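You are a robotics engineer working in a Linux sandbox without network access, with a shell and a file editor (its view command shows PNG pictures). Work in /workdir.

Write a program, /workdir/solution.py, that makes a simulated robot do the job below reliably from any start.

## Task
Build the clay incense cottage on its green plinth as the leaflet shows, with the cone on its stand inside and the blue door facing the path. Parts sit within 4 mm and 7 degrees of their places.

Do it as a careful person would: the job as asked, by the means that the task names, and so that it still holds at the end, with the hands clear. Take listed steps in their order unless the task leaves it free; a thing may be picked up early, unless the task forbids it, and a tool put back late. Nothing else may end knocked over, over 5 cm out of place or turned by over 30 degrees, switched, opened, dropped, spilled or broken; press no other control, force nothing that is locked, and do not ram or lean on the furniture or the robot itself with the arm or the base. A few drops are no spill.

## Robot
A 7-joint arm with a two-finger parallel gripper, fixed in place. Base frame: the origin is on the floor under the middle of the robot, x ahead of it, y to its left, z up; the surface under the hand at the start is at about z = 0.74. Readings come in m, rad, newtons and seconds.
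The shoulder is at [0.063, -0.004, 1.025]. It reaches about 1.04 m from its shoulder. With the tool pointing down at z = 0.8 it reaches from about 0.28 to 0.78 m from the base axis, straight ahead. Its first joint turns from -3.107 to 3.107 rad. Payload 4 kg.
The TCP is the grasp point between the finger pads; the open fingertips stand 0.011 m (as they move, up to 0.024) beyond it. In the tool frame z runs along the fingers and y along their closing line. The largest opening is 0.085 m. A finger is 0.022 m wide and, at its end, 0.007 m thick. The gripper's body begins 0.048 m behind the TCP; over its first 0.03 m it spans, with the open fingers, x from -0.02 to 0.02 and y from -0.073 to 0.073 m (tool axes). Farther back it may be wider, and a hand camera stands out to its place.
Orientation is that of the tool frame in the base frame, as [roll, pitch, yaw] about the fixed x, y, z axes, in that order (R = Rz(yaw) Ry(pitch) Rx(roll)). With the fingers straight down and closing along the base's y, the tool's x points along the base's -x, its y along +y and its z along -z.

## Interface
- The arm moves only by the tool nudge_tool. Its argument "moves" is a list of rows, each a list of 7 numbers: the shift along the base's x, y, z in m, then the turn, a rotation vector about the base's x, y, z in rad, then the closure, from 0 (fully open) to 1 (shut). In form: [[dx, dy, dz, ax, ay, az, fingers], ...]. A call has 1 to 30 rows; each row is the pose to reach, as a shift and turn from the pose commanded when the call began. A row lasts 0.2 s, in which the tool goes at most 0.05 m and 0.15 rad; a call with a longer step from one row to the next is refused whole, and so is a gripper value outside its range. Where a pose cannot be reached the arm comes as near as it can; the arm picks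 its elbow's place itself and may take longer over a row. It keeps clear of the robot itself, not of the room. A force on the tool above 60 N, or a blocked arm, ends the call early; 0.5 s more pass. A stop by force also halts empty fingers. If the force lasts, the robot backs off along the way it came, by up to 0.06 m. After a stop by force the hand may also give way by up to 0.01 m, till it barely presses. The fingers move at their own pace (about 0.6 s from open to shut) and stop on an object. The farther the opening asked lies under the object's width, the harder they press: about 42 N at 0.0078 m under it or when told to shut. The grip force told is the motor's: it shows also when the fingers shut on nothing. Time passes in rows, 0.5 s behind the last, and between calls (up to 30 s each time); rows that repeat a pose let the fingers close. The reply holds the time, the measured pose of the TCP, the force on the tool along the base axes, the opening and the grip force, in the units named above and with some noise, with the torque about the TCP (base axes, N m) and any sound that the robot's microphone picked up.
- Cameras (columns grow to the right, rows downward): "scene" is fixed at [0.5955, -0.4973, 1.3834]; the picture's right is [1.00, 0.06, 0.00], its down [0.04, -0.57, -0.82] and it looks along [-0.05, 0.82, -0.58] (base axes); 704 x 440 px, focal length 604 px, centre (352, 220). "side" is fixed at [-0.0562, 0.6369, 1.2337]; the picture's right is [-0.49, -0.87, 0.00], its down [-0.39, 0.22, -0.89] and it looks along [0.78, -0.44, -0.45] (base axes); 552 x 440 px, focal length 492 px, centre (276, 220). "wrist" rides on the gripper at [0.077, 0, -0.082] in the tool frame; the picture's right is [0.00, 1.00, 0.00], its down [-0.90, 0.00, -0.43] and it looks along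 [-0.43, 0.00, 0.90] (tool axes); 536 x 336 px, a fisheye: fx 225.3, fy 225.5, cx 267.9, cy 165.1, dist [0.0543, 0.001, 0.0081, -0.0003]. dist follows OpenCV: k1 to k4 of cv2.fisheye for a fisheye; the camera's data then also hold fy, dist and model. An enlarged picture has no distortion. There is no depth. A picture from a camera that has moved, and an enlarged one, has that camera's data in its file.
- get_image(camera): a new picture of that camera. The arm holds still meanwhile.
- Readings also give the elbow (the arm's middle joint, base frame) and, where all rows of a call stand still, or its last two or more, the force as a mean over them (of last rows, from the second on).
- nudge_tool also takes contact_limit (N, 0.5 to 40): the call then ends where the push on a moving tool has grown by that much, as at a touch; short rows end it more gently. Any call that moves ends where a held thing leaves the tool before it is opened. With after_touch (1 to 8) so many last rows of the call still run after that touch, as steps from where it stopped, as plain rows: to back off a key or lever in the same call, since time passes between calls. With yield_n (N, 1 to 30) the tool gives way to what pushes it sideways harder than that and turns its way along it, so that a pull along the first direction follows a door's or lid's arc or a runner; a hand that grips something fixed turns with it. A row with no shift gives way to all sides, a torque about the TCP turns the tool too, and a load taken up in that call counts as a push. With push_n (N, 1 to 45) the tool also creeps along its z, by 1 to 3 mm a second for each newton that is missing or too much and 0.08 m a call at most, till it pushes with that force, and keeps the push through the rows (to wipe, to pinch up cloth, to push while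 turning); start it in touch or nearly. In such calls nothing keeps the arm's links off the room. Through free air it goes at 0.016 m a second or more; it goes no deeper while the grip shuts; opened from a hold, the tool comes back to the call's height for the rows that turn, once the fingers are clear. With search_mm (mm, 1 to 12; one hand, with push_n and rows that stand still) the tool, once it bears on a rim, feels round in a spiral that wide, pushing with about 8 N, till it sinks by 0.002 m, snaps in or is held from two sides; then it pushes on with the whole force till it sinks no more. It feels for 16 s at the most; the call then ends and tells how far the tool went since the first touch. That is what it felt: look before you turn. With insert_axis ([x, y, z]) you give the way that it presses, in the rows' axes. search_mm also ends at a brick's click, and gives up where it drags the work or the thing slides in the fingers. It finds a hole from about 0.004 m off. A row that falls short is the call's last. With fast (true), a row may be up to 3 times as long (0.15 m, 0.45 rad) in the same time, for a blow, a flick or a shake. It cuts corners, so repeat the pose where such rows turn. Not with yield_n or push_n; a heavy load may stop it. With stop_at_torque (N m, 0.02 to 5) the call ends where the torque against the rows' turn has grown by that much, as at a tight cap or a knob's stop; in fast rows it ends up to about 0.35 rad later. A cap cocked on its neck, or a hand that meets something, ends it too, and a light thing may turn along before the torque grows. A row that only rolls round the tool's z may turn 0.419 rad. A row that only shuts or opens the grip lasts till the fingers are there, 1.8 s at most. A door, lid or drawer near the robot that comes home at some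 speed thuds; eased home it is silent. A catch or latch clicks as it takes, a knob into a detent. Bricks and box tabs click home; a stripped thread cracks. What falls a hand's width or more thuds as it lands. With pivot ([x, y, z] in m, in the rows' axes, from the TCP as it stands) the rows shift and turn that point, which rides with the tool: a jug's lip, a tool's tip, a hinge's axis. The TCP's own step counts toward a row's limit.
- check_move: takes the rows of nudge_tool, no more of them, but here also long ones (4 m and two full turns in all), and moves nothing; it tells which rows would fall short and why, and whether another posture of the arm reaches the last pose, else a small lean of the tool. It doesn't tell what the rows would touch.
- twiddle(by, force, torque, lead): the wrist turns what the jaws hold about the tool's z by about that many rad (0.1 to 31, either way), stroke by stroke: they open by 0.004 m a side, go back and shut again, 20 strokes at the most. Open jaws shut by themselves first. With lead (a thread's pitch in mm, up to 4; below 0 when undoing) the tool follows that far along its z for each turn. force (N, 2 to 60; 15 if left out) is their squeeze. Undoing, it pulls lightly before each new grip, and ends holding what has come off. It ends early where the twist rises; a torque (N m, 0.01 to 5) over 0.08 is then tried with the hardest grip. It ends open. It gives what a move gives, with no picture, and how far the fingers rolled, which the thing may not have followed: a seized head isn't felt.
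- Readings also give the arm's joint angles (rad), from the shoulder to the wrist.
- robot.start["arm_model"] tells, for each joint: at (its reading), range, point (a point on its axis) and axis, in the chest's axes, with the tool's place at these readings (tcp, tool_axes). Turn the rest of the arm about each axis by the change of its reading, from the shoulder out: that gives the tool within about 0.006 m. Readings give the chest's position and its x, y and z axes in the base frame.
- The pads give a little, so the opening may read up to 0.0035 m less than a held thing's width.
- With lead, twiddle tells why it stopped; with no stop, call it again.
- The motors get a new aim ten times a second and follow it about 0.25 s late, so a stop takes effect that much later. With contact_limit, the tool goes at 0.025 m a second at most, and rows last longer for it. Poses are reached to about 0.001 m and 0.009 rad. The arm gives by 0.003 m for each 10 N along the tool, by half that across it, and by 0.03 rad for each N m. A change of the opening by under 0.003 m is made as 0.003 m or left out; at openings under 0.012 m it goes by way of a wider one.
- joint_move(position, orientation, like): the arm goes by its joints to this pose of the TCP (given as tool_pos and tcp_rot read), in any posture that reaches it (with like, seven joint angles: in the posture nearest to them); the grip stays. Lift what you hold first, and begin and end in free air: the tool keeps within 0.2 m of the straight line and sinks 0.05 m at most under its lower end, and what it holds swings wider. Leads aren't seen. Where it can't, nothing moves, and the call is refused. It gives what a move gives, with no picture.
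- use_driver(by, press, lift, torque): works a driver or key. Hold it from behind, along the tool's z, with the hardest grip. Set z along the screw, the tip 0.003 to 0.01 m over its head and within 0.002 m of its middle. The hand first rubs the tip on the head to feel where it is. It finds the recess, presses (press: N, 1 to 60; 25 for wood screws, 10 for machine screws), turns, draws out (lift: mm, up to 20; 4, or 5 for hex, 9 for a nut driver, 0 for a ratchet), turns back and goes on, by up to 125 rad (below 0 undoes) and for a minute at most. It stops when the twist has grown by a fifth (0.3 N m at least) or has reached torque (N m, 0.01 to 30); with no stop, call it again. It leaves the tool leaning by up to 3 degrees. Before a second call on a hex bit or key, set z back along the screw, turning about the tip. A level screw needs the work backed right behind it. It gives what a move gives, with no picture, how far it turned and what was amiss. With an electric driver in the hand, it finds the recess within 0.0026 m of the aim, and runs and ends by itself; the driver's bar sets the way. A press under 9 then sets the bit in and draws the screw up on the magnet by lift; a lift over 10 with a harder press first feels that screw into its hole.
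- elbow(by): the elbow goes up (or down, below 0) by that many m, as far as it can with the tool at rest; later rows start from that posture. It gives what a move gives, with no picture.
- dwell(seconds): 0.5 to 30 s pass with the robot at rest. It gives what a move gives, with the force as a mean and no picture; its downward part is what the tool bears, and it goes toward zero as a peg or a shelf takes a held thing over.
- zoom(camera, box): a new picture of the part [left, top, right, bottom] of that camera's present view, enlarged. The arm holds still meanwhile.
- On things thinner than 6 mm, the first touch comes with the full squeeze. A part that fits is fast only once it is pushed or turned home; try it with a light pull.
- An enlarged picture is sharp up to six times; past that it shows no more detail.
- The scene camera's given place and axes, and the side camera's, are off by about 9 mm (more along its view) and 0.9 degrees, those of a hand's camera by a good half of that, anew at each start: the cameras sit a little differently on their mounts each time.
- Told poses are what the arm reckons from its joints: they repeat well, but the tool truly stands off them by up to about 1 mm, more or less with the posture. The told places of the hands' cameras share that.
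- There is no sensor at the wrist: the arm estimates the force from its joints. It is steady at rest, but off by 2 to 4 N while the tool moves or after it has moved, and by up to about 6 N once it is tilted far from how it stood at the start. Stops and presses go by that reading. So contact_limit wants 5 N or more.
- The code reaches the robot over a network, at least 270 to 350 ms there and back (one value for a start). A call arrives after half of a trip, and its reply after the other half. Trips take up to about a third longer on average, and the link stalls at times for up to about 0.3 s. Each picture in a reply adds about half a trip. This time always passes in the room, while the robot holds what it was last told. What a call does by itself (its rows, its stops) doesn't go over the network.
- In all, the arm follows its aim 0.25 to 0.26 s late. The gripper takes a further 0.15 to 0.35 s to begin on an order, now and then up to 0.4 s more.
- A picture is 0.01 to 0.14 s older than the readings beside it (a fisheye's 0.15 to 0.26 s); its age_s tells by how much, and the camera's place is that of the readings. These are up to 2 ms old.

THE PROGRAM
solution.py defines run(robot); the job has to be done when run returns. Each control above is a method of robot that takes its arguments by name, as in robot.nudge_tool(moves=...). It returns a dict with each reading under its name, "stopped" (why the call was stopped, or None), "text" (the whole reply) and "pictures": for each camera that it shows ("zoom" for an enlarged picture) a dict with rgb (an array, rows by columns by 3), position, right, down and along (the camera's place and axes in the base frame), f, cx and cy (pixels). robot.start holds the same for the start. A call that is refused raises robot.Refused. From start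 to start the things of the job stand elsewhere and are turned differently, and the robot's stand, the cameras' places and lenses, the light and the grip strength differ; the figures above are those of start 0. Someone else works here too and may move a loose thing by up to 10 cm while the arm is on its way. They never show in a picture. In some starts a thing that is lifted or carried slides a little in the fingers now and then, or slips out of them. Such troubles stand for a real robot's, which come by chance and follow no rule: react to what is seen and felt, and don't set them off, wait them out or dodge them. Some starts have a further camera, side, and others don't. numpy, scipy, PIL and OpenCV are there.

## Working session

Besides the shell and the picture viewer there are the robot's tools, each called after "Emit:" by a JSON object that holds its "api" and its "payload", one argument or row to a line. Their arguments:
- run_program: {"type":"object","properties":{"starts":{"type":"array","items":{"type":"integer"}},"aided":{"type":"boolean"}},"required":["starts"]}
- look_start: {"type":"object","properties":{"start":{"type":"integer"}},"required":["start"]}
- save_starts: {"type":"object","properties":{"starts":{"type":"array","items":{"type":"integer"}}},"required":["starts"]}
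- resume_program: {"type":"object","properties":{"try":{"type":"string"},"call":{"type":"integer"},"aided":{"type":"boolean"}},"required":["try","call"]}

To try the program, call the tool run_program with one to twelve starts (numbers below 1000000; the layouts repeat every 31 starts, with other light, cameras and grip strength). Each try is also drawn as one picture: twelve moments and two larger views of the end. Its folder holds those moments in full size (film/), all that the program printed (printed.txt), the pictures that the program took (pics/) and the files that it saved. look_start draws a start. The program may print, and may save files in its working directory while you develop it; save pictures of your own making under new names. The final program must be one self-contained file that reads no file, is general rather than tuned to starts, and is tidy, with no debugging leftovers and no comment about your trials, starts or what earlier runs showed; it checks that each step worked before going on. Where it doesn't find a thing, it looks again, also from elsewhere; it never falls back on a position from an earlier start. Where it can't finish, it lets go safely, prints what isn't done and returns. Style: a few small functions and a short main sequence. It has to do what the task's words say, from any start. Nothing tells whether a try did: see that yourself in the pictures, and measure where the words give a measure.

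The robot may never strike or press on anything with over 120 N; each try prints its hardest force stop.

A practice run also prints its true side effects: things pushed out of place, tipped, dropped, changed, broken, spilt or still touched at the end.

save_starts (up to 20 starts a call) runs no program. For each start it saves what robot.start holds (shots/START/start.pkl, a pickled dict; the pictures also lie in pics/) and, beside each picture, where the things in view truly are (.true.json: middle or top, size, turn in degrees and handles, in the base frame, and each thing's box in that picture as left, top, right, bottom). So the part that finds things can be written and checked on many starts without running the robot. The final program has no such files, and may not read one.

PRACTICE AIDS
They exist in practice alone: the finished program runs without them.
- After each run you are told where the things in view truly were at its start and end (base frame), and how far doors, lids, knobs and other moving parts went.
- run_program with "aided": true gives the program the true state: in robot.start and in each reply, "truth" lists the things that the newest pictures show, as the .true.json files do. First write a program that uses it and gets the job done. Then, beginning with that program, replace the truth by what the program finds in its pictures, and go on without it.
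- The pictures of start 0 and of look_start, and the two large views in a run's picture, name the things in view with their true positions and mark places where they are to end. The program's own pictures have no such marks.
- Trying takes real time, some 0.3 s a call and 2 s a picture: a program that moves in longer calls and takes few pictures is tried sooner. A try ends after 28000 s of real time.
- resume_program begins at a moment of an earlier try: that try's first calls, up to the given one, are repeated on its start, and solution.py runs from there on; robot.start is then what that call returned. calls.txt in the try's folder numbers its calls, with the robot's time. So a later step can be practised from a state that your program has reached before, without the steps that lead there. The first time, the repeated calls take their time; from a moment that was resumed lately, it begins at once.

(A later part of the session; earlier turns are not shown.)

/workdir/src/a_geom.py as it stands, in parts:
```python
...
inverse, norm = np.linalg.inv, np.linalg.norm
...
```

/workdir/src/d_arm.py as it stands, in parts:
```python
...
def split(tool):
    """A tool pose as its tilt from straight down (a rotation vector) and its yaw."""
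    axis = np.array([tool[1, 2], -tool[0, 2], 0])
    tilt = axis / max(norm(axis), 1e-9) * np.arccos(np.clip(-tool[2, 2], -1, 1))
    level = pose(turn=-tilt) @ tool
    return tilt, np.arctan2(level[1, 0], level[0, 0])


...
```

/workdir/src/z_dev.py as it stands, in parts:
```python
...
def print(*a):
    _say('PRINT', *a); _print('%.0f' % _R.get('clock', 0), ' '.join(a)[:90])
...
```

Emit:
{"api": "run_program", "payload": {
  "starts": [20,21,22,23,24,25,26,27,28,29,30],
  "aided": false
}}

```text
start 20: the program ran to its end; ended at 766 s after 426 calls; force stops 0; side effects: none; picture: runs/023_start20/film.png
truly, at the start (base frame, m): cottage plinth middle [0.581, 0.255, 0.75], turned 24.0 degrees; grooved post middle [0.54, 0.089, 0.78], turned 102.0 degrees; grooved post middle [0.641, 0.04, 0.78], turned -125.0 degrees; grooved post middle [0.458, 0.134, 0.78], turned 168.0 degrees; grooved post middle [0.707, 0.113, 0.78], turned 104.0 degrees; square window wall middle [0.314, 0.396, 0.778], turned 18.0 degrees; door wall middle [0.327, 0.356, 0.778], turned 18.0 degrees; square window wall middle [0.34, 0.316, 0.778], turned 18.0 degrees; round window wall middle [0.353, 0.276, 0.778], turned 18.0 degrees; incense stand middle [0.637, 0.11, 0.752], turned 155.0 degrees; incense cone middle [0.456, 0.383, 0.755], turned -156.0 degrees; cottage roof middle [0.801, -0.027, 0.779], turned -6.0 degrees; cottage chimney middle [0.416, 0.173, 0.755], turned -154.0 degrees; slotted drying block middle [0.333, 0.336, 0.749], turned -72.0 degrees
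truly, at the end (base frame, m): cottage plinth middle [0.581, 0.255, 0.75], turned 24.0 degrees; grooved post middle [0.601, 0.313, 0.786], turned 114.0 degrees; grooved post middle [0.629, 0.25, 0.786], turned -65.0 degrees; grooved post middle [0.524, 0.278, 0.786], turned -156.0 degrees; grooved post middle [0.552, 0.216, 0.786], turned 114.0 degrees; square window wall middle [0.538, 0.246, 0.791], turned 114.0 degrees; door wall middle [0.591, 0.232, 0.791], turned 24.0 degrees; square window wall middle [0.614, 0.281, 0.791], turned 114.0 degrees; round window wall middle [0.563, 0.295, 0.791], turned 24.0 degrees; incense stand middle [0.577, 0.264, 0.758], turned 146.0 degrees; incense cone middle [0.577, 0.263, 0.78], turned 161.0 degrees; cottage roof middle [0.576, 0.265, 0.857], turned 25.0 degrees; cottage chimney middle [0.576, 0.264, 0.903], turned -127.0 degrees; slotted drying block middle [0.334, 0.336, 0.749], turned -71.0 degrees; cottage leaflet middle [0.737, 0.465, 0.873], turned -39.0 degrees
The cottage is built.

start 21: the program ran to its end; ended at 743 s after 426 calls; force stops 0; side effects: none; picture: runs/023_start21/film.png
truly, at the start (base frame, m): cottage plinth middle [0.612, 0.371, 0.75], turned -132.0 degrees; grooved post middle [0.559, 0.16, 0.78], turned 100.0 degrees; grooved post middle [0.57, 0.236, 0.78], turned 53.0 degrees; grooved post middle [0.643, 0.137, 0.78], turned -79.0 degrees; grooved post middle [0.726, 0.12, 0.78], turned -87.0 degrees; square window wall middle [0.312, 0.404, 0.778], turned 48.0 degrees; door wall middle [0.343, 0.375, 0.778], turned 48.0 degrees; square window wall middle [0.375, 0.347, 0.778], turned 48.0 degrees; round window wall middle [0.406, 0.319, 0.778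], turned 48.0 degrees; incense stand middle [0.388, 0.609, 0.752], turned 62.0 degrees; incense cone middle [0.278, 0.596, 0.755], turned -77.0 degrees; cottage roof middle [0.827, 0.227, 0.779], turned 81.0 degrees; cottage chimney middle [0.649, 0.513, 0.755], turned -9.0 degrees; slotted drying block middle [0.359, 0.361, 0.749], turned -42.0 degrees
truly, at the end (base frame, m): cottage plinth middle [0.612, 0.371, 0.75], turned -132.0 degrees; grooved post middle [0.622, 0.418, 0.786], turned 138.0 degrees; grooved post middle [0.673, 0.373, 0.786], turned 48.0 degrees; grooved post middle [0.566, 0.356, 0.786], turned -42.0 degrees; grooved post middle [0.617, 0.311, 0.786], turned -41.0 degrees; square window wall middle [0.647, 0.396, 0.791], turned -42.0 degrees; door wall middle [0.593, 0.388, 0.791], turned 48.0 degrees; square window wall middle [0.591, 0.334, 0.791], turned -42.0 degrees; round window wall middle [0.644, 0.343, 0.791], turned 48.0 degrees; incense stand middle [0.62, 0.366, 0.758], turned 36.0 degrees; incense cone middle [0.619, 0.366, 0.78], turned -116.0 degrees; cottage roof middle [0.619, 0.365, 0.857], turned 48.0 degrees; cottage chimney middle [0.618, 0.365, 0.903], turned -3.0 degrees; slotted drying block middle [0.359, 0.361, 0.749], turned -42.0 degrees
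The cottage is built.

start 22: the program ran to its end; ended at 820 s after 448 calls; force stops 0; side effects: none; picture: runs/023_start22/film.png
truly, at the start (base frame, m): cottage plinth middle [0.542, 0.262, 0.75], turned -122.0 degrees; grooved post middle [0.604, 0.022, 0.78], turned 5.0 degrees; grooved post middle [0.682, 0.046, 0.78], turned -35.0 degrees; grooved post middle [0.451, 0.175, 0.78], turned 178.0 degrees; grooved post middle [0.556, 0.078, 0.78], turned 125.0 degrees; square window wall middle [0.27, 0.397, 0.778], turned 56.0 degrees; door wall middle [0.305, 0.373, 0.778], turned 56.0 degrees; square window wall middle [0.339, 0.35, 0.778], turned 56.0 degrees; round window wall middle [0.374, 0.326, 0.778], turned 56.0 degrees; incense stand middle [0.403, 0.605, 0.752], turned -46.0 degrees; incense cone middle [0.236, 0.492, 0.755], turned 131.0 degrees; cottage roof middle [0.809, 0.212, 0.779], turned 55.0 degrees; cottage chimney middle [0.537, 0.43, 0.755], turned -13.0 degrees; slotted drying block middle [0.322, 0.362, 0.749], turned -34.0 degrees; hand crank middle [0.194, 0.658, 0.751], turned 45.0 degrees; spacer block middle [0.085, 0.693, 0.758], turned -45.0 degrees
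truly, at the end (base frame, m): cottage plinth middle [0.542, 0.262, 0.75], turned -122.0 degrees; grooved post middle [0.544, 0.31, 0.786], turned 58.0 degrees; grooved post middle [0.499, 0.239, 0.786], turned 58.0 degrees; grooved post middle [0.557, 0.203, 0.786], turned -122.0 degrees; grooved post middle [0.602, 0.273, 0.786], turned 148.0 degrees; square window wall middle [0.573, 0.291, 0.791], turned -32.0 degrees; door wall middle [0.522, 0.274, 0.791], turned 58.0 degrees; square window wall middle [0.528, 0.22, 0.791], turned -33.0 degrees; round window wall middle [0.579, 0.238, 0.791], turned 57.0 degrees; incense stand middle [0.551, 0.257, 0.758], turned -69.0 degrees; incense cone middle [0.553, 0.256, 0.78], turned 68.0 degrees; cottage roof middle [0.552, 0.256, 0.857], turned 58.0 degrees; cottage chimney middle [0.552, 0.255, 0.903], turned -11.0 degrees; slotted drying block middle [0.322, 0.361, 0.749], turned -34.0 degrees
The cottage is built.

start 23: the program ran to its end; ended at 727 s after 417 calls; force stops 0; side effects: none; picture: runs/023_start23/film.png
truly, at the start (base frame, m): cottage plinth middle [0.601, 0.206, 0.75], turned -42.0 degrees; grooved post middle [0.691, 0.135, 0.78], turned 114.0 degrees; grooved post middle [0.784, -0.016, 0.78], turned 76.0 degrees; grooved post middle [0.826, 0.31, 0.78], turned -163.0 degrees; grooved post middle [0.718, 0.255, 0.78], turned -70.0 degrees; square window wall middle [0.385, 0.373, 0.778], turned 47.0 degrees; door wall middle [0.415, 0.344, 0.778], turned 47.0 degrees; square window wall middle [0.446, 0.315, 0.778], turned 47.0 degrees; round window wall middle [0.477, 0.287, 0.778], turned 47.0 degrees; incense stand middle [0.604, 0.407, 0.752], turned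 103.0 degrees; incense cone middle [0.51, 0.451, 0.755], turned -122.0 degrees; cottage roof middle [0.908, 0.165, 0.779], turned -83.0 degrees; cottage chimney middle [0.698, 0.295, 0.755], turned -117.0 degrees
truly, at the end (base frame, m): cottage plinth middle [0.601, 0.206, 0.75], turned -42.0 degrees; grooved post middle [0.661, 0.21, 0.786], turned 138.0 degrees; grooved post middle [0.553, 0.216, 0.786], turned 138.0 degrees; grooved post middle [0.599, 0.266, 0.786], turned -132.0 degrees; grooved post middle [0.616, 0.159, 0.786], turned -42.0 degrees; square window wall middle [0.577, 0.241, 0.791], turned 48.0 degrees; door wall middle [0.584, 0.187, 0.791], turned 138.0 degrees; square window wall middle [0.638, 0.185, 0.791], turned 48.0 degrees; round window wall middle [0.63, 0.237, 0.791], turned -42.0 degrees; incense stand middle [0.608, 0.213, 0.758], turned 80.0 degrees; incense cone middle [0.608, 0.212, 0.78], turned -149.0 degrees; cottage roof middle [0.607, 0.212, 0.857], turned -42.0 degrees; cottage chimney middle [0.607, 0.212, 0.903], turned -162.0 degrees; slotted drying block middle [0.431, 0.329, 0.749], turned -43.0 degrees
The cottage is built.

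start 24: the program ran to its end; ended at 726 s after 412 calls; force stops 0; side effects: none; picture: runs/023_start24/film.png
truly, at the start (base frame, m): cottage plinth middle [0.588, 0.215, 0.75], turned 37.0 degrees; grooved post middle [0.748, -0.025, 0.78], turned -84.0 degrees; grooved post middle [0.628, 0.092, 0.78], turned -150.0 degrees; grooved post middle [0.506, 0.049, 0.78], turned 66.0 degrees; grooved post middle [0.509, -0.031, 0.78], turned 65.0 degrees; square window wall middle [0.324, 0.243, 0.778], turned 50.0 degrees; door wall middle [0.357, 0.216, 0.778], turned 50.0 degrees; square window wall middle [0.389, 0.189, 0.778], turned 50.0 degrees; round window wall middle [0.421, 0.162, 0.778], turned 50.0 degrees; incense stand middle [0.476, 0.392, 0.752], turned 106.0 degrees; incense cone middle [0.323, 0.448, 0.755], turned 21.0 degrees; cottage roof middle [0.805, 0.069, 0.779], turned -73.0 degrees; cottage chimney middle [0.364, 0.463, 0.755], turned 10.0 degrees; slotted drying block middle [0.373, 0.202, 0.749], turned -40.0 degrees
truly, at the end (base frame, m): cottage plinth middle [0.588, 0.215, 0.75], turned 37.0 degrees; grooved post middle [0.594, 0.276, 0.786], turned -53.0 degrees; grooved post middle [0.636, 0.221, 0.786], turned -143.0 degrees; grooved post middle [0.527, 0.225, 0.786], turned 127.0 degrees; grooved post middle [0.568, 0.171, 0.786], turned 127.0 degrees; square window wall middle [0.548, 0.197, 0.791], turned -53.0 degrees; door wall middle [0.602, 0.196, 0.791], turned 37.0 degrees; square window wall middle [0.615, 0.248, 0.791], turned -53.0 degrees; round window wall middle [0.561, 0.251, 0.791], turned 38.0 degrees; incense stand middle [0.582, 0.224, 0.758], turned 82.0 degrees;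 incense cone middle [0.581, 0.223, 0.78], turned 8.0 degrees; cottage roof middle [0.581, 0.223, 0.857], turned -143.0 degrees; cottage chimney middle [0.582, 0.223, 0.903], turned -13.0 degrees; slotted drying block middle [0.373, 0.202, 0.749], turned -40.0 degrees; cottage leaflet middle [0.792, 0.394, 0.873], turned -54.0 degrees
The cottage is built.

start 25: the program ran to its end; ended at 884 s after 471 calls; force stops 0; side effects: none; picture: runs/023_start25/film.png
truly, at the start (base frame, m): cottage plinth middle [0.613, 0.239, 0.75], turned -52.0 degrees; grooved post middle [0.456, 0.13, 0.78], turned 165.0 degrees; grooved post middle [0.773, 0.024, 0.78], turned -150.0 degrees; grooved post middle [0.759, 0.327, 0.78], turned -22.0 degrees; grooved post middle [0.722, 0.016, 0.78], turned 111.0 degrees; square window wall middle [0.378, 0.399, 0.778], turned 47.0 degrees; door wall middle [0.409, 0.37, 0.778], turned 47.0 degrees; square window wall middle [0.439, 0.342, 0.778], turned 47.0 degrees; round window wall middle [0.47, 0.313, 0.778], turned 47.0 degrees; incense stand middle [0.579, 0.507, 0.752], turned -157.0 degrees; incense cone middle [0.413, 0.544, 0.755], turned 99.0 degrees; cottage roof middle [0.827, 0.122, 0.779], turned 50.0 degrees; cottage chimney middle [0.453, 0.22, 0.755], turned 2.0 degrees; slotted drying block middle [0.424, 0.356, 0.749], turned -43.0 degrees; hand crank middle [0.265, 0.587, 0.751], turned 45.0 degrees; spacer block middle [0.156, 0.622, 0.758], turned -45.0 degrees
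truly, at the end (base frame, m): cottage plinth middle [0.613, 0.239, 0.75], turned -52.0 degrees; grooved post middle [0.62, 0.191, 0.786], turned -142.0 degrees; grooved post middle [0.568, 0.257, 0.786], turned -142.0 degrees; grooved post middle [0.622, 0.299, 0.786], turned -52.0 degrees; grooved post middle [0.674, 0.233, 0.786], turned 128.0 degrees; square window wall middle [0.595, 0.277, 0.791], turned 38.0 degrees; door wall middle [0.594, 0.224, 0.791], turned 128.0 degrees; square window wall middle [0.647, 0.212, 0.791], turned 38.0 degrees; round window wall middle [0.648, 0.265, 0.791], turned -52.0 degrees; incense stand middle [0.62, 0.245, 0.758], turned 180.0 degrees; incense cone middle [0.621, 0.245, 0.78], turned 63.0 degrees; cottage roof middle [0.622, 0.244, 0.857], turned -52.0 degrees; cottage chimney middle [0.621, 0.243, 0.903], turned -11.0 degrees; slotted drying block middle [0.424, 0.356, 0.749], turned -43.0 degrees
roof: it has slid in the fingers
The cottage is built.

start 26: the program ran to its end; ended at 835 s after 453 calls; force stops 0; side effects: none; picture: runs/023_start26/film.png
truly, at the start (base frame, m): cottage plinth middle [0.614, 0.272, 0.75], turned -35.0 degrees; grooved post middle [0.855, 0.225, 0.78], turned -139.0 degrees; grooved post middle [0.673, 0.386, 0.78], turned 112.0 degrees; grooved post middle [0.549, 0.165, 0.78], turned 47.0 degrees; grooved post middle [0.701, 0.023, 0.78], turned -28.0 degrees; square window wall middle [0.335, 0.408, 0.778], turned 49.0 degrees; door wall middle [0.367, 0.381, 0.778], turned 49.0 degrees; square window wall middle [0.398, 0.354, 0.778], turned 49.0 degrees; round window wall middle [0.43, 0.326, 0.778], turned 49.0 degrees; incense stand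 middle [0.472, 0.168, 0.752], turned -24.0 degrees; incense cone middle [0.648, 0.412, 0.755], turned 136.0 degrees; cottage roof middle [0.845, 0.022, 0.779], turned -111.0 degrees; cottage chimney middle [0.526, 0.402, 0.755], turned 123.0 degrees; spacer block middle [0.12, 0.658, 0.758], turned -45.0 degrees; hand crank middle [0.229, 0.623, 0.751], turned 45.0 degrees; slotted drying block middle [0.382, 0.367, 0.749], turned -41.0 degrees
truly, at the end (base frame, m): cottage plinth middle [0.614, 0.272, 0.75], turned -35.0 degrees; grooved post middle [0.566, 0.276, 0.786], turned -126.0 degrees; grooved post middle [0.674, 0.283, 0.786], turned 145.0 degrees; grooved post middle [0.635, 0.228, 0.786], turned 54.0 degrees; grooved post middle [0.606, 0.331, 0.786], turned 54.0 degrees; square window wall middle [0.587, 0.303, 0.791], turned 55.0 degrees; door wall middle [0.601, 0.252, 0.791], turned 145.0 degrees; square window wall middle [0.655, 0.255, 0.791], turned 54.0 degrees; round window wall middle [0.64, 0.306, 0.791], turned -36.0 degrees; incense stand middle [0.621, 0.279, 0.758], turned -18.0 degrees; incense cone middle [0.622, 0.278, 0.78], turned 29.0 degrees; cottage roof middle [0.62, 0.278, 0.857], turned -35.0 degrees; cottage chimney middle [0.62, 0.277, 0.903], turned 101.0 degrees; slotted drying block middle [0.383, 0.367, 0.749], turned -40.0 degrees; cottage leaflet middle [0.865, 0.445, 0.873], turned -40.0 degrees
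The cottage is built.

start 27: the program ran to its end; ended at 772 s after 416 calls; force stops 0; side effects: none; picture: runs/023_start27/film.png
truly, at the start (base frame, m): cottage plinth middle [0.523, 0.257, 0.75], turned 139.0 degrees; grooved post middle [0.303, 0.208, 0.78], turned -119.0 degrees; grooved post middle [0.591, 0.088, 0.78], turned 48.0 degrees; grooved post middle [0.445, 0.17, 0.78], turned -31.0 degrees; grooved post middle [0.476, 0.126, 0.78], turned -107.0 degrees; square window wall middle [0.36, 0.455, 0.778], turned 34.0 degrees; door wall middle [0.383, 0.42, 0.778], turned 34.0 degrees; square window wall middle [0.407, 0.386, 0.778], turned 34.0 degrees; round window wall middle [0.431, 0.351, 0.778], turned 34.0 degrees; incense stand middle [0.451, 0.04, 0.752], turned 140.0 degrees; incense cone middle [0.398, 0.223, 0.755], turned 180.0 degrees; cottage roof middle [0.697, 0.133, 0.779], turned -12.0 degrees; cottage chimney middle [0.652, 0.289, 0.755], turned 167.0 degrees
truly, at the end (base frame, m): cottage plinth middle [0.523, 0.256, 0.75], turned 140.0 degrees; grooved post middle [0.526, 0.195, 0.786], turned -130.0 degrees; grooved post middle [0.57, 0.247, 0.786], turned 50.0 degrees; grooved post middle [0.507, 0.301, 0.786], turned 49.0 degrees; grooved post middle [0.462, 0.25, 0.786], turned -41.0 degrees; square window wall middle [0.548, 0.22, 0.791], turned 50.0 degrees; door wall middle [0.538, 0.273, 0.791], turned -40.0 degrees; square window wall middle [0.485, 0.275, 0.791], turned 49.0 degrees; round window wall middle [0.493, 0.222, 0.791], turned 139.0 degrees; incense stand middle [0.517, 0.248, 0.758], turned 171.0 degrees; incense cone middle [0.517, 0.248, 0.78], turned 140.0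 degrees; cottage roof middle [0.516, 0.248, 0.857], turned -41.0 degrees; cottage chimney middle [0.517, 0.247, 0.903], turned 148.0 degrees; slotted drying block middle [0.395, 0.403, 0.749], turned -55.0 degrees; cottage leaflet middle [0.729, 0.431, 0.873], turned -49.0 degrees
The cottage is built.

start 28: the program ran to its end; ended at 736 s after 424 calls; force stops 0; side effects: none; picture: runs/023_start28/film.png
truly, at the start (base frame, m): cottage plinth middle [0.654, 0.159, 0.75], turned -45.0 degrees; grooved post middle [0.552, 0.113, 0.78], turned -45.0 degrees; grooved post middle [0.8, -0.135, 0.78], turned 70.0 degrees; grooved post middle [0.739, -0.019, 0.78], turned 133.0 degrees; grooved post middle [0.709, 0.301, 0.78], turned -6.0 degrees; square window wall middle [0.419, 0.351, 0.778], turned 59.0 degrees; door wall middle [0.455, 0.329, 0.778], turned 59.0 degrees; square window wall middle [0.491, 0.308, 0.778], turned 59.0 degrees; round window wall middle [0.527, 0.286, 0.778], turned 59.0 degrees; incense stand middle [0.525, 0.039, 0.752], turned -158.0 degrees; incense cone middle [0.631, 0.295, 0.755], turned 177.0 degrees; cottage roof middle [0.808, 0.055, 0.779], turned -140.0 degrees; cottage chimney middle [0.582, 0.249, 0.755], turned 155.0 degrees; hand crank middle [0.265, 0.517, 0.751], turned 45.0 degrees; spacer block middle [0.156, 0.552, 0.758], turned -45.0 degrees; feed board middle [0.276, 0.643, 0.775], turned 45.0 degrees
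truly, at the end (base frame, m): cottage plinth middle [0.654, 0.159, 0.75], turned -45.0 degrees; grooved post middle [0.667, 0.112, 0.786], turned -44.0 degrees; grooved post middle [0.656, 0.219, 0.786], turned 135.0 degrees; grooved post middle [0.608, 0.171, 0.786], turned 135.0 degrees; grooved post middle [0.715, 0.16, 0.786], turned 45.0 degrees; square window wall middle [0.692, 0.136, 0.791], turned 45.0 degrees; door wall middle [0.637, 0.141, 0.791], turned 135.0 degrees; square window wall middle [0.633, 0.195, 0.791], turned 45.0 degrees; round window wall middle [0.686, 0.189, 0.791], turned -45.0 degrees; incense stand middle [0.661, 0.166, 0.758], turned -156.0 degrees; incense cone middle [0.662, 0.165, 0.78], turned -140.0 degrees; cottage roof middle [0.662, 0.166, 0.857], turned -45.0 degrees; cottage chimney middle [0.663, 0.166, 0.903], turned 36.0 degrees; slotted drying block middle [0.473, 0.319, 0.749], turned -31.0 degrees; cottage leaflet middle [0.828, 0.43, 0.873], turned -52.0 degrees
The cottage is built.

start 29: the program ran to its end; ended at 759 s after 429 calls; force stops 0; side effects: none; picture: runs/023_start29/film.png
truly, at the start (base frame, m): cottage plinth middle [0.538, 0.357, 0.75], turned -29.0 degrees; grooved post middle [0.31, 0.349, 0.78], turned 86.0 degrees; grooved post middle [0.543, 0.094, 0.78], turned 131.0 degrees; grooved post middle [0.412, 0.236, 0.78], turned 145.0 degrees; grooved post middle [0.453, 0.203, 0.78], turned -65.0 degrees; square window wall middle [0.306, 0.499, 0.778], turned 47.0 degrees; door wall middle [0.337, 0.471, 0.778], turned 47.0 degrees; square window wall middle [0.368, 0.442, 0.778], turned 47.0 degrees; round window wall middle [0.399, 0.414, 0.778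], turned 47.0 degrees; incense stand middle [0.178, 0.469, 0.752], turned 58.0 degrees; incense cone middle [0.227, 0.42, 0.755], turned -145.0 degrees; cottage roof middle [0.658, 0.175, 0.779], turned -86.0 degrees; cottage chimney middle [0.609, 0.469, 0.755], turned -165.0 degrees; slotted drying block middle [0.352, 0.456, 0.749], turned -43.0 degrees; hand crank middle [0.159, 0.693, 0.751], turned 45.0 degrees; spacer block middle [0.05, 0.728, 0.758], turned -45.0 degrees
truly, at the end (base frame, m): cottage plinth middle [0.538, 0.357, 0.75], turned -29.0 degrees; grooved post middle [0.523, 0.416, 0.786], turned 61.0 degrees; grooved post middle [0.563, 0.315, 0.786], turned 151.0 degrees; grooved post middle [0.489, 0.356, 0.786], turned -119.0 degrees; grooved post middle [0.596, 0.375, 0.786], turned -30.0 degrees; square window wall middle [0.506, 0.387, 0.791], turned 60.0 degrees; door wall middle [0.525, 0.335, 0.791], turned 151.0 degrees; square window wall middle [0.579, 0.346, 0.791], turned 61.0 degrees; round window wall middle [0.56, 0.395, 0.791], turned -29.0 degrees; incense stand middle [0.542, 0.366, 0.758], turned 6.0 degrees; incense cone middle [0.543, 0.366, 0.78], turned -160.0 degrees; cottage roof middle [0.542, 0.365, 0.857], turned -29.0 degrees; cottage chimney middle [0.542, 0.366, 0.903], turned -133.0 degrees; slotted drying block middle [0.352, 0.456, 0.749], turned -43.0 degrees; cottage leaflet middle [0.754, 0.543, 0.873], turned -45.0 degrees
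The cottage is built.

start 30: the program ran to its end; ended at 729 s after 408 calls; force stops 0; side effects: none; picture: runs/023_start30/film.png
truly, at the start (base frame, m): cottage plinth middle [0.535, 0.281, 0.75], turned -50.0 degrees; grooved post middle [0.575, 0.156, 0.78], turned -123.0 degrees; grooved post middle [0.761, 0.04, 0.78], turned 69.0 degrees; grooved post middle [0.526, 0.121, 0.78], turned 27.0 degrees; grooved post middle [0.796, 0.101, 0.78], turned 57.0 degrees; square window wall middle [0.341, 0.456, 0.778], turned 43.0 degrees; door wall middle [0.369, 0.425, 0.778], turned 43.0 degrees; square window wall middle [0.398, 0.394, 0.778], turned 43.0 degrees; round window wall middle [0.426, 0.363, 0.778], turned 43.0 degrees; incense stand middle [0.644, 0.365, 0.752], turned 105.0 degrees; incense cone middle [0.379, 0.542, 0.755], turned -48.0 degrees; cottage roof middle [0.735, 0.235, 0.779], turned 23.0 degrees; cottage chimney middle [0.295, 0.353, 0.755], turned -68.0 degrees; slotted drying block middle [0.384, 0.41, 0.749], turned -47.0 degrees; hand crank middle [0.194, 0.658, 0.751], turned 45.0 degrees; spacer block middle [0.085, 0.693, 0.758], turned -45.0 degrees
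truly, at the end (base frame, m): cottage plinth middle [0.535, 0.281, 0.75], turned -50.0 degrees; grooved post middle [0.542, 0.342, 0.786], turned -140.0 degrees; grooved post middle [0.49, 0.298, 0.786], turned 130.0 degrees; grooved post middle [0.596, 0.277, 0.786], turned 40.0 degrees; grooved post middle [0.544, 0.234, 0.786], turned 130.0 degrees; square window wall middle [0.516, 0.32, 0.791], turned 40.0 degrees; door wall middle [0.518, 0.266, 0.791], turned 130.0 degrees; square window wall middle [0.57, 0.255, 0.791], turned 40.0 degrees; round window wall middle [0.569, 0.31, 0.791], turned -50.0 degrees; incense stand middle [0.543, 0.288, 0.758], turned 92.0 degrees; incense cone middle [0.543, 0.288, 0.78], turned -82.0 degrees; cottage roof middle [0.543, 0.289, 0.857], turned -50.0 degrees; cottage chimney middle [0.544, 0.289, 0.903], turned -101.0 degrees; slotted drying block middle [0.384, 0.41, 0.749], turned -47.0 degrees
The cottage is built.
```

```bash
cd /workdir && ls runs/023_start20 runs/023_start20/film | head -40; grep -rl "truly" runs/023_start20 | head; for s in 20 21 22 23 24 25 26 27 28 29 30; do echo $s: $(cat runs/023_start$s/printed.txt | tr '\n' '|'); done
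```

```text
runs/023_start20:
calls.txt
film
film.png
pics
printed.txt
solution.py

runs/023_start20/film:
00_0s.png
01_27s.png
02_61s.png
03_106s.png
04_154s.png
05_195s.png
06_259s.png
07_321s.png
08_398s.png
09_492s.png
10_641s.png
11_766s.png
20: The cottage is built.|
21: The cottage is built.|
22: The cottage is built.|
23: The cottage is built.|
24: The cottage is built.|
25: roof: it has slid in the fingers|The cottage is built.|
26: The cottage is built.|
27: The cottage is built.|
28: The cottage is built.|
29: The cottage is built.|
30: The cottage is built.|
```

View /workdir/runs/023_start25/film.png

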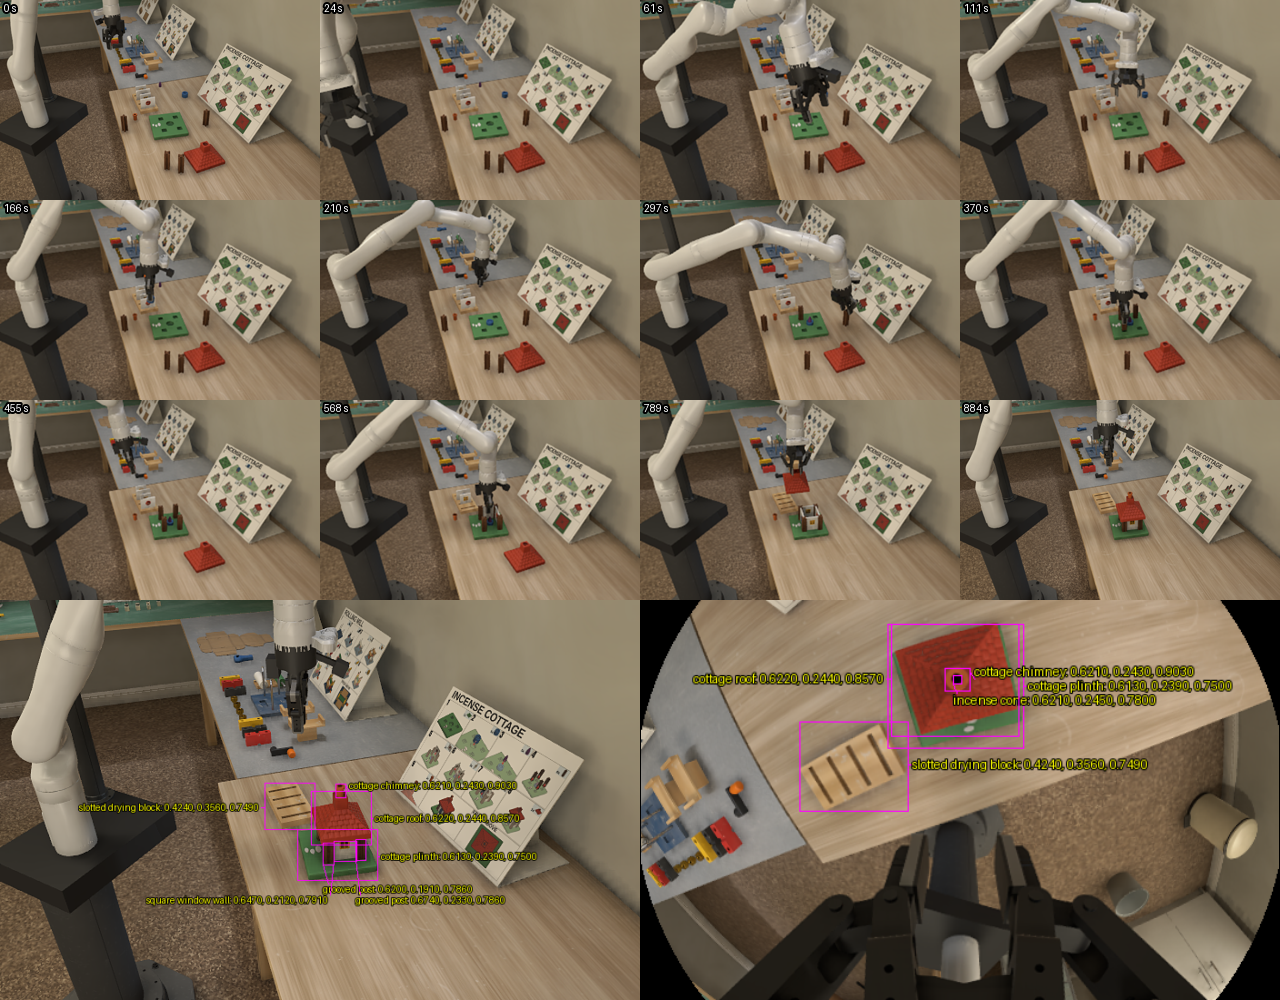

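```bash
cd /workdir && cat > tools/score23.py <<'E'
import numpy as np
# plinth; 4 posts; sq, door, sq, round; stand, cone, roof, chimney  (x,y,z,turn)
D={
20:"581 255 750 24;601 313 786 114;629 250 786 -65;524 278 786 -156;552 216 786 114;538 246 791 114;591 232 791 24;614 281 791 114;563 295 791 24;577 264 758 0;577 263 780 0;576 265 857 25;576 264 903 0",
21:"612 371 750 -132;622 418 786 138;673 373 786 48;566 356 786 -42;617 311 786 -41;647 396 791 -42;593 388 791 48;591 334 791 -42;644 343 791 48;620 366 758 0;619 366 780 0;619 365 857 48;618 365 903 0",
22:"542 262 750 -122;544 310 786 58;499 239 786 58;557 203 786 -122;602 273 786 148;573 291 791 -32;522 274 791 58;528 220 791 -33;579 238 791 57;551 257 758 0;553 256 780 0;552 256 857 58;552 255 903 0",
23:"601 206 750 -42;661 210 786 138;553 216 786 138;599 266 786 -132;616 159 786 -42;577 241 791 48;584 187 791 138;638 185 791 48;630 237 791 -42;608 213 758 0;608 212 780 0;607 212 857 -42;607 212 903 0",
24:"588 215 750 37;594 276 786 -53;636 221 786 -143;527 225 786 127;568 171 786 127;548 197 791 -53;602 196 791 37;615 248 791 -53;561 251 791 38;582 224 758 0;581 223 780 0;581 223 857 -143;582 223 903 0",
25:"613 239 750 -52;620 191 786 -142;568 257 786 -142;622 299 786 -52;674 233 786 128;595 277 791 38;594 224 791 128;647 212 791 38;648 265 791 -52;620 245 758 0;621 245 780 0;622 244 857 -52;621 243 903 0",
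26:"614 272 750 -35;566 276 786 -126;674 283 786 145;635 228 786 54;606 331 786 54;587 303 791 55;601 252 791 145;655 255 791 54;640 306 791 -36;621 279 758 0;622 278 780 0;620 278 857 -35;620 277 903 0",
27:"523 256 750 140;526 195 786 -130;570 247 786 50;507 301 786 49;462 250 786 -41;548 220 791 50;538 273 791 -40;485 275 791 49;493 222 791 139;517 248 758 0;517 248 780 0;516 248 857 -41;517 247 903 0",
28:"654 159 750 -45;667 112 786 -44;656 219 786 135;608 171 786 135;715 160 786 45;692 136 791 45;637 141 791 135;633 195 791 45;686 189 791 -45;661 166 758 0;662 165 780 0;662 166 857 -45;663 166 903 0",
29:"538 357 750 -29;523 416 786 61;563 315 786 151;489 356 786 -119;596 375 786 -30;506 387 791 60;525 335 791 151;579 346 791 61;560 395 791 -29;542 366 758 0;543 366 780 0;542 365 857 -29;542 366 903 0",
30:"535 281 750 -50;542 342 786 -140;490 298 786 130;596 277 786 40;544 234 786 130;516 320 791 40;518 266 791 130;570 255 791 40;569 310 791 -50;543 288 758 0;543 288 780 0;543 289 857 -50;544 289 903 0"}
posts=[(x,y,786) for x in(-42,42) for y in(-34,34)]; sq=[(-42,0,791),(42,0,791)]
T=[(posts,0,90)]*4+[(sq,90,180),([(0,-34,791)],0,180),(sq,90,180),([(0,34,791)],0,180),([(0,0,758)],0,0),([(0,0,780)],0,0),([(0,0,857)],0,180),([(0,0,903)],0,0)]
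for s,t in D.items():
    r=np.array([[float(v) for v in p.split()] for p in t.split(';')]); a=np.radians(r[0,3])
    R=np.array([[np.cos(a),-np.sin(a)],[np.sin(a),np.cos(a)]]); e=[];g=[]
    for p,(c,y,per) in zip(r[1:],T):
        l=np.r_[R.T@(p[:2]-r[0,:2])-[0,10],p[2]]
        e.append(min(np.linalg.norm(l-k) for k in c)); g.append(abs((p[3]-r[0,3]-y+per/2)%per-per/2) if per else 0)
    print(s,'worst %.1f mm, %.0f deg'%(max(e),max(g)))
E
python tools/score23.py; python - <<'E'
from PIL import Image
import glob
ims=[]
for s in (20,29):
    im=Image.open(sorted(glob.glob(f'/workdir/runs/023_start{s}/film/*.png'))[-1]); print(im.size); ims.append(im)
W=sum(i.width for i in ims); o=Image.new('RGB',(W,ims[0].height)); x=0
for i in ims: o.paste(i,(x,0)); x+=i.width
o.save('/workdir/tmp/ends.png')
E
```

```text
20 worst 1.3 mm, 1 deg
21 worst 1.8 mm, 1 deg
22 worst 2.6 mm, 1 deg
23 worst 1.8 mm, 0 deg
24 worst 1.2 mm, 1 deg
25 worst 2.2 mm, 0 deg
26 worst 3.2 mm, 1 deg
27 worst 1.7 mm, 1 deg
28 worst 1.9 mm, 1 deg
29 worst 1.7 mm, 1 deg
30 worst 2.1 mm, 0 deg
(640, 400)
(640, 400)
```

View /workdir/tmp/ends.png

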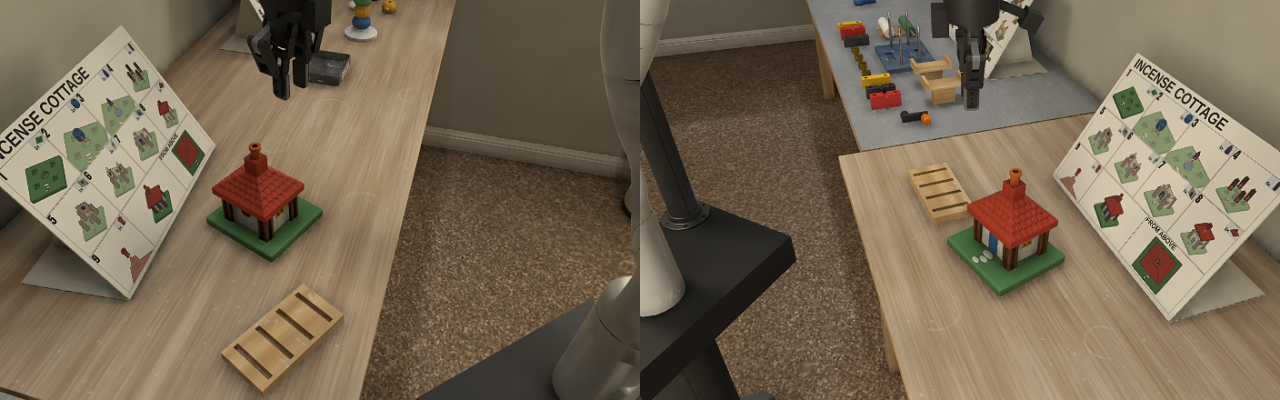

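```bash
cd /workdir && python - <<'E'
from PIL import Image, ImageDraw
import glob
tiles=[]
for s in (20,24):
    fs=sorted(glob.glob(f'/workdir/runs/023_start{s}/pics/*zoom*.png'))
    tiles+=[(s,f) for f in fs[-14:-8]]
    tiles.append((s,sorted(glob.glob(f'/workdir/runs/023_start{s}/film/*.png'))[-1]))
o=Image.new('RGB',(7*230,2*230))
for i,(s,f) in enumerate(tiles):
    im=Image.open(f).convert('RGB')
    if 'film' in f: im=im.crop((170,60,470,360))
    im.thumbnail((228,228)); o.paste(im,((i%7)*230,(i//7)*230)); ImageDraw.Draw(o).text(((i%7)*230+3,(i//7)*230+3),f"{s} {f.split('/')[-1]}",fill='yellow')
o.save('/workdir/tmp/door.png')
E
```

```text
(no output)
```

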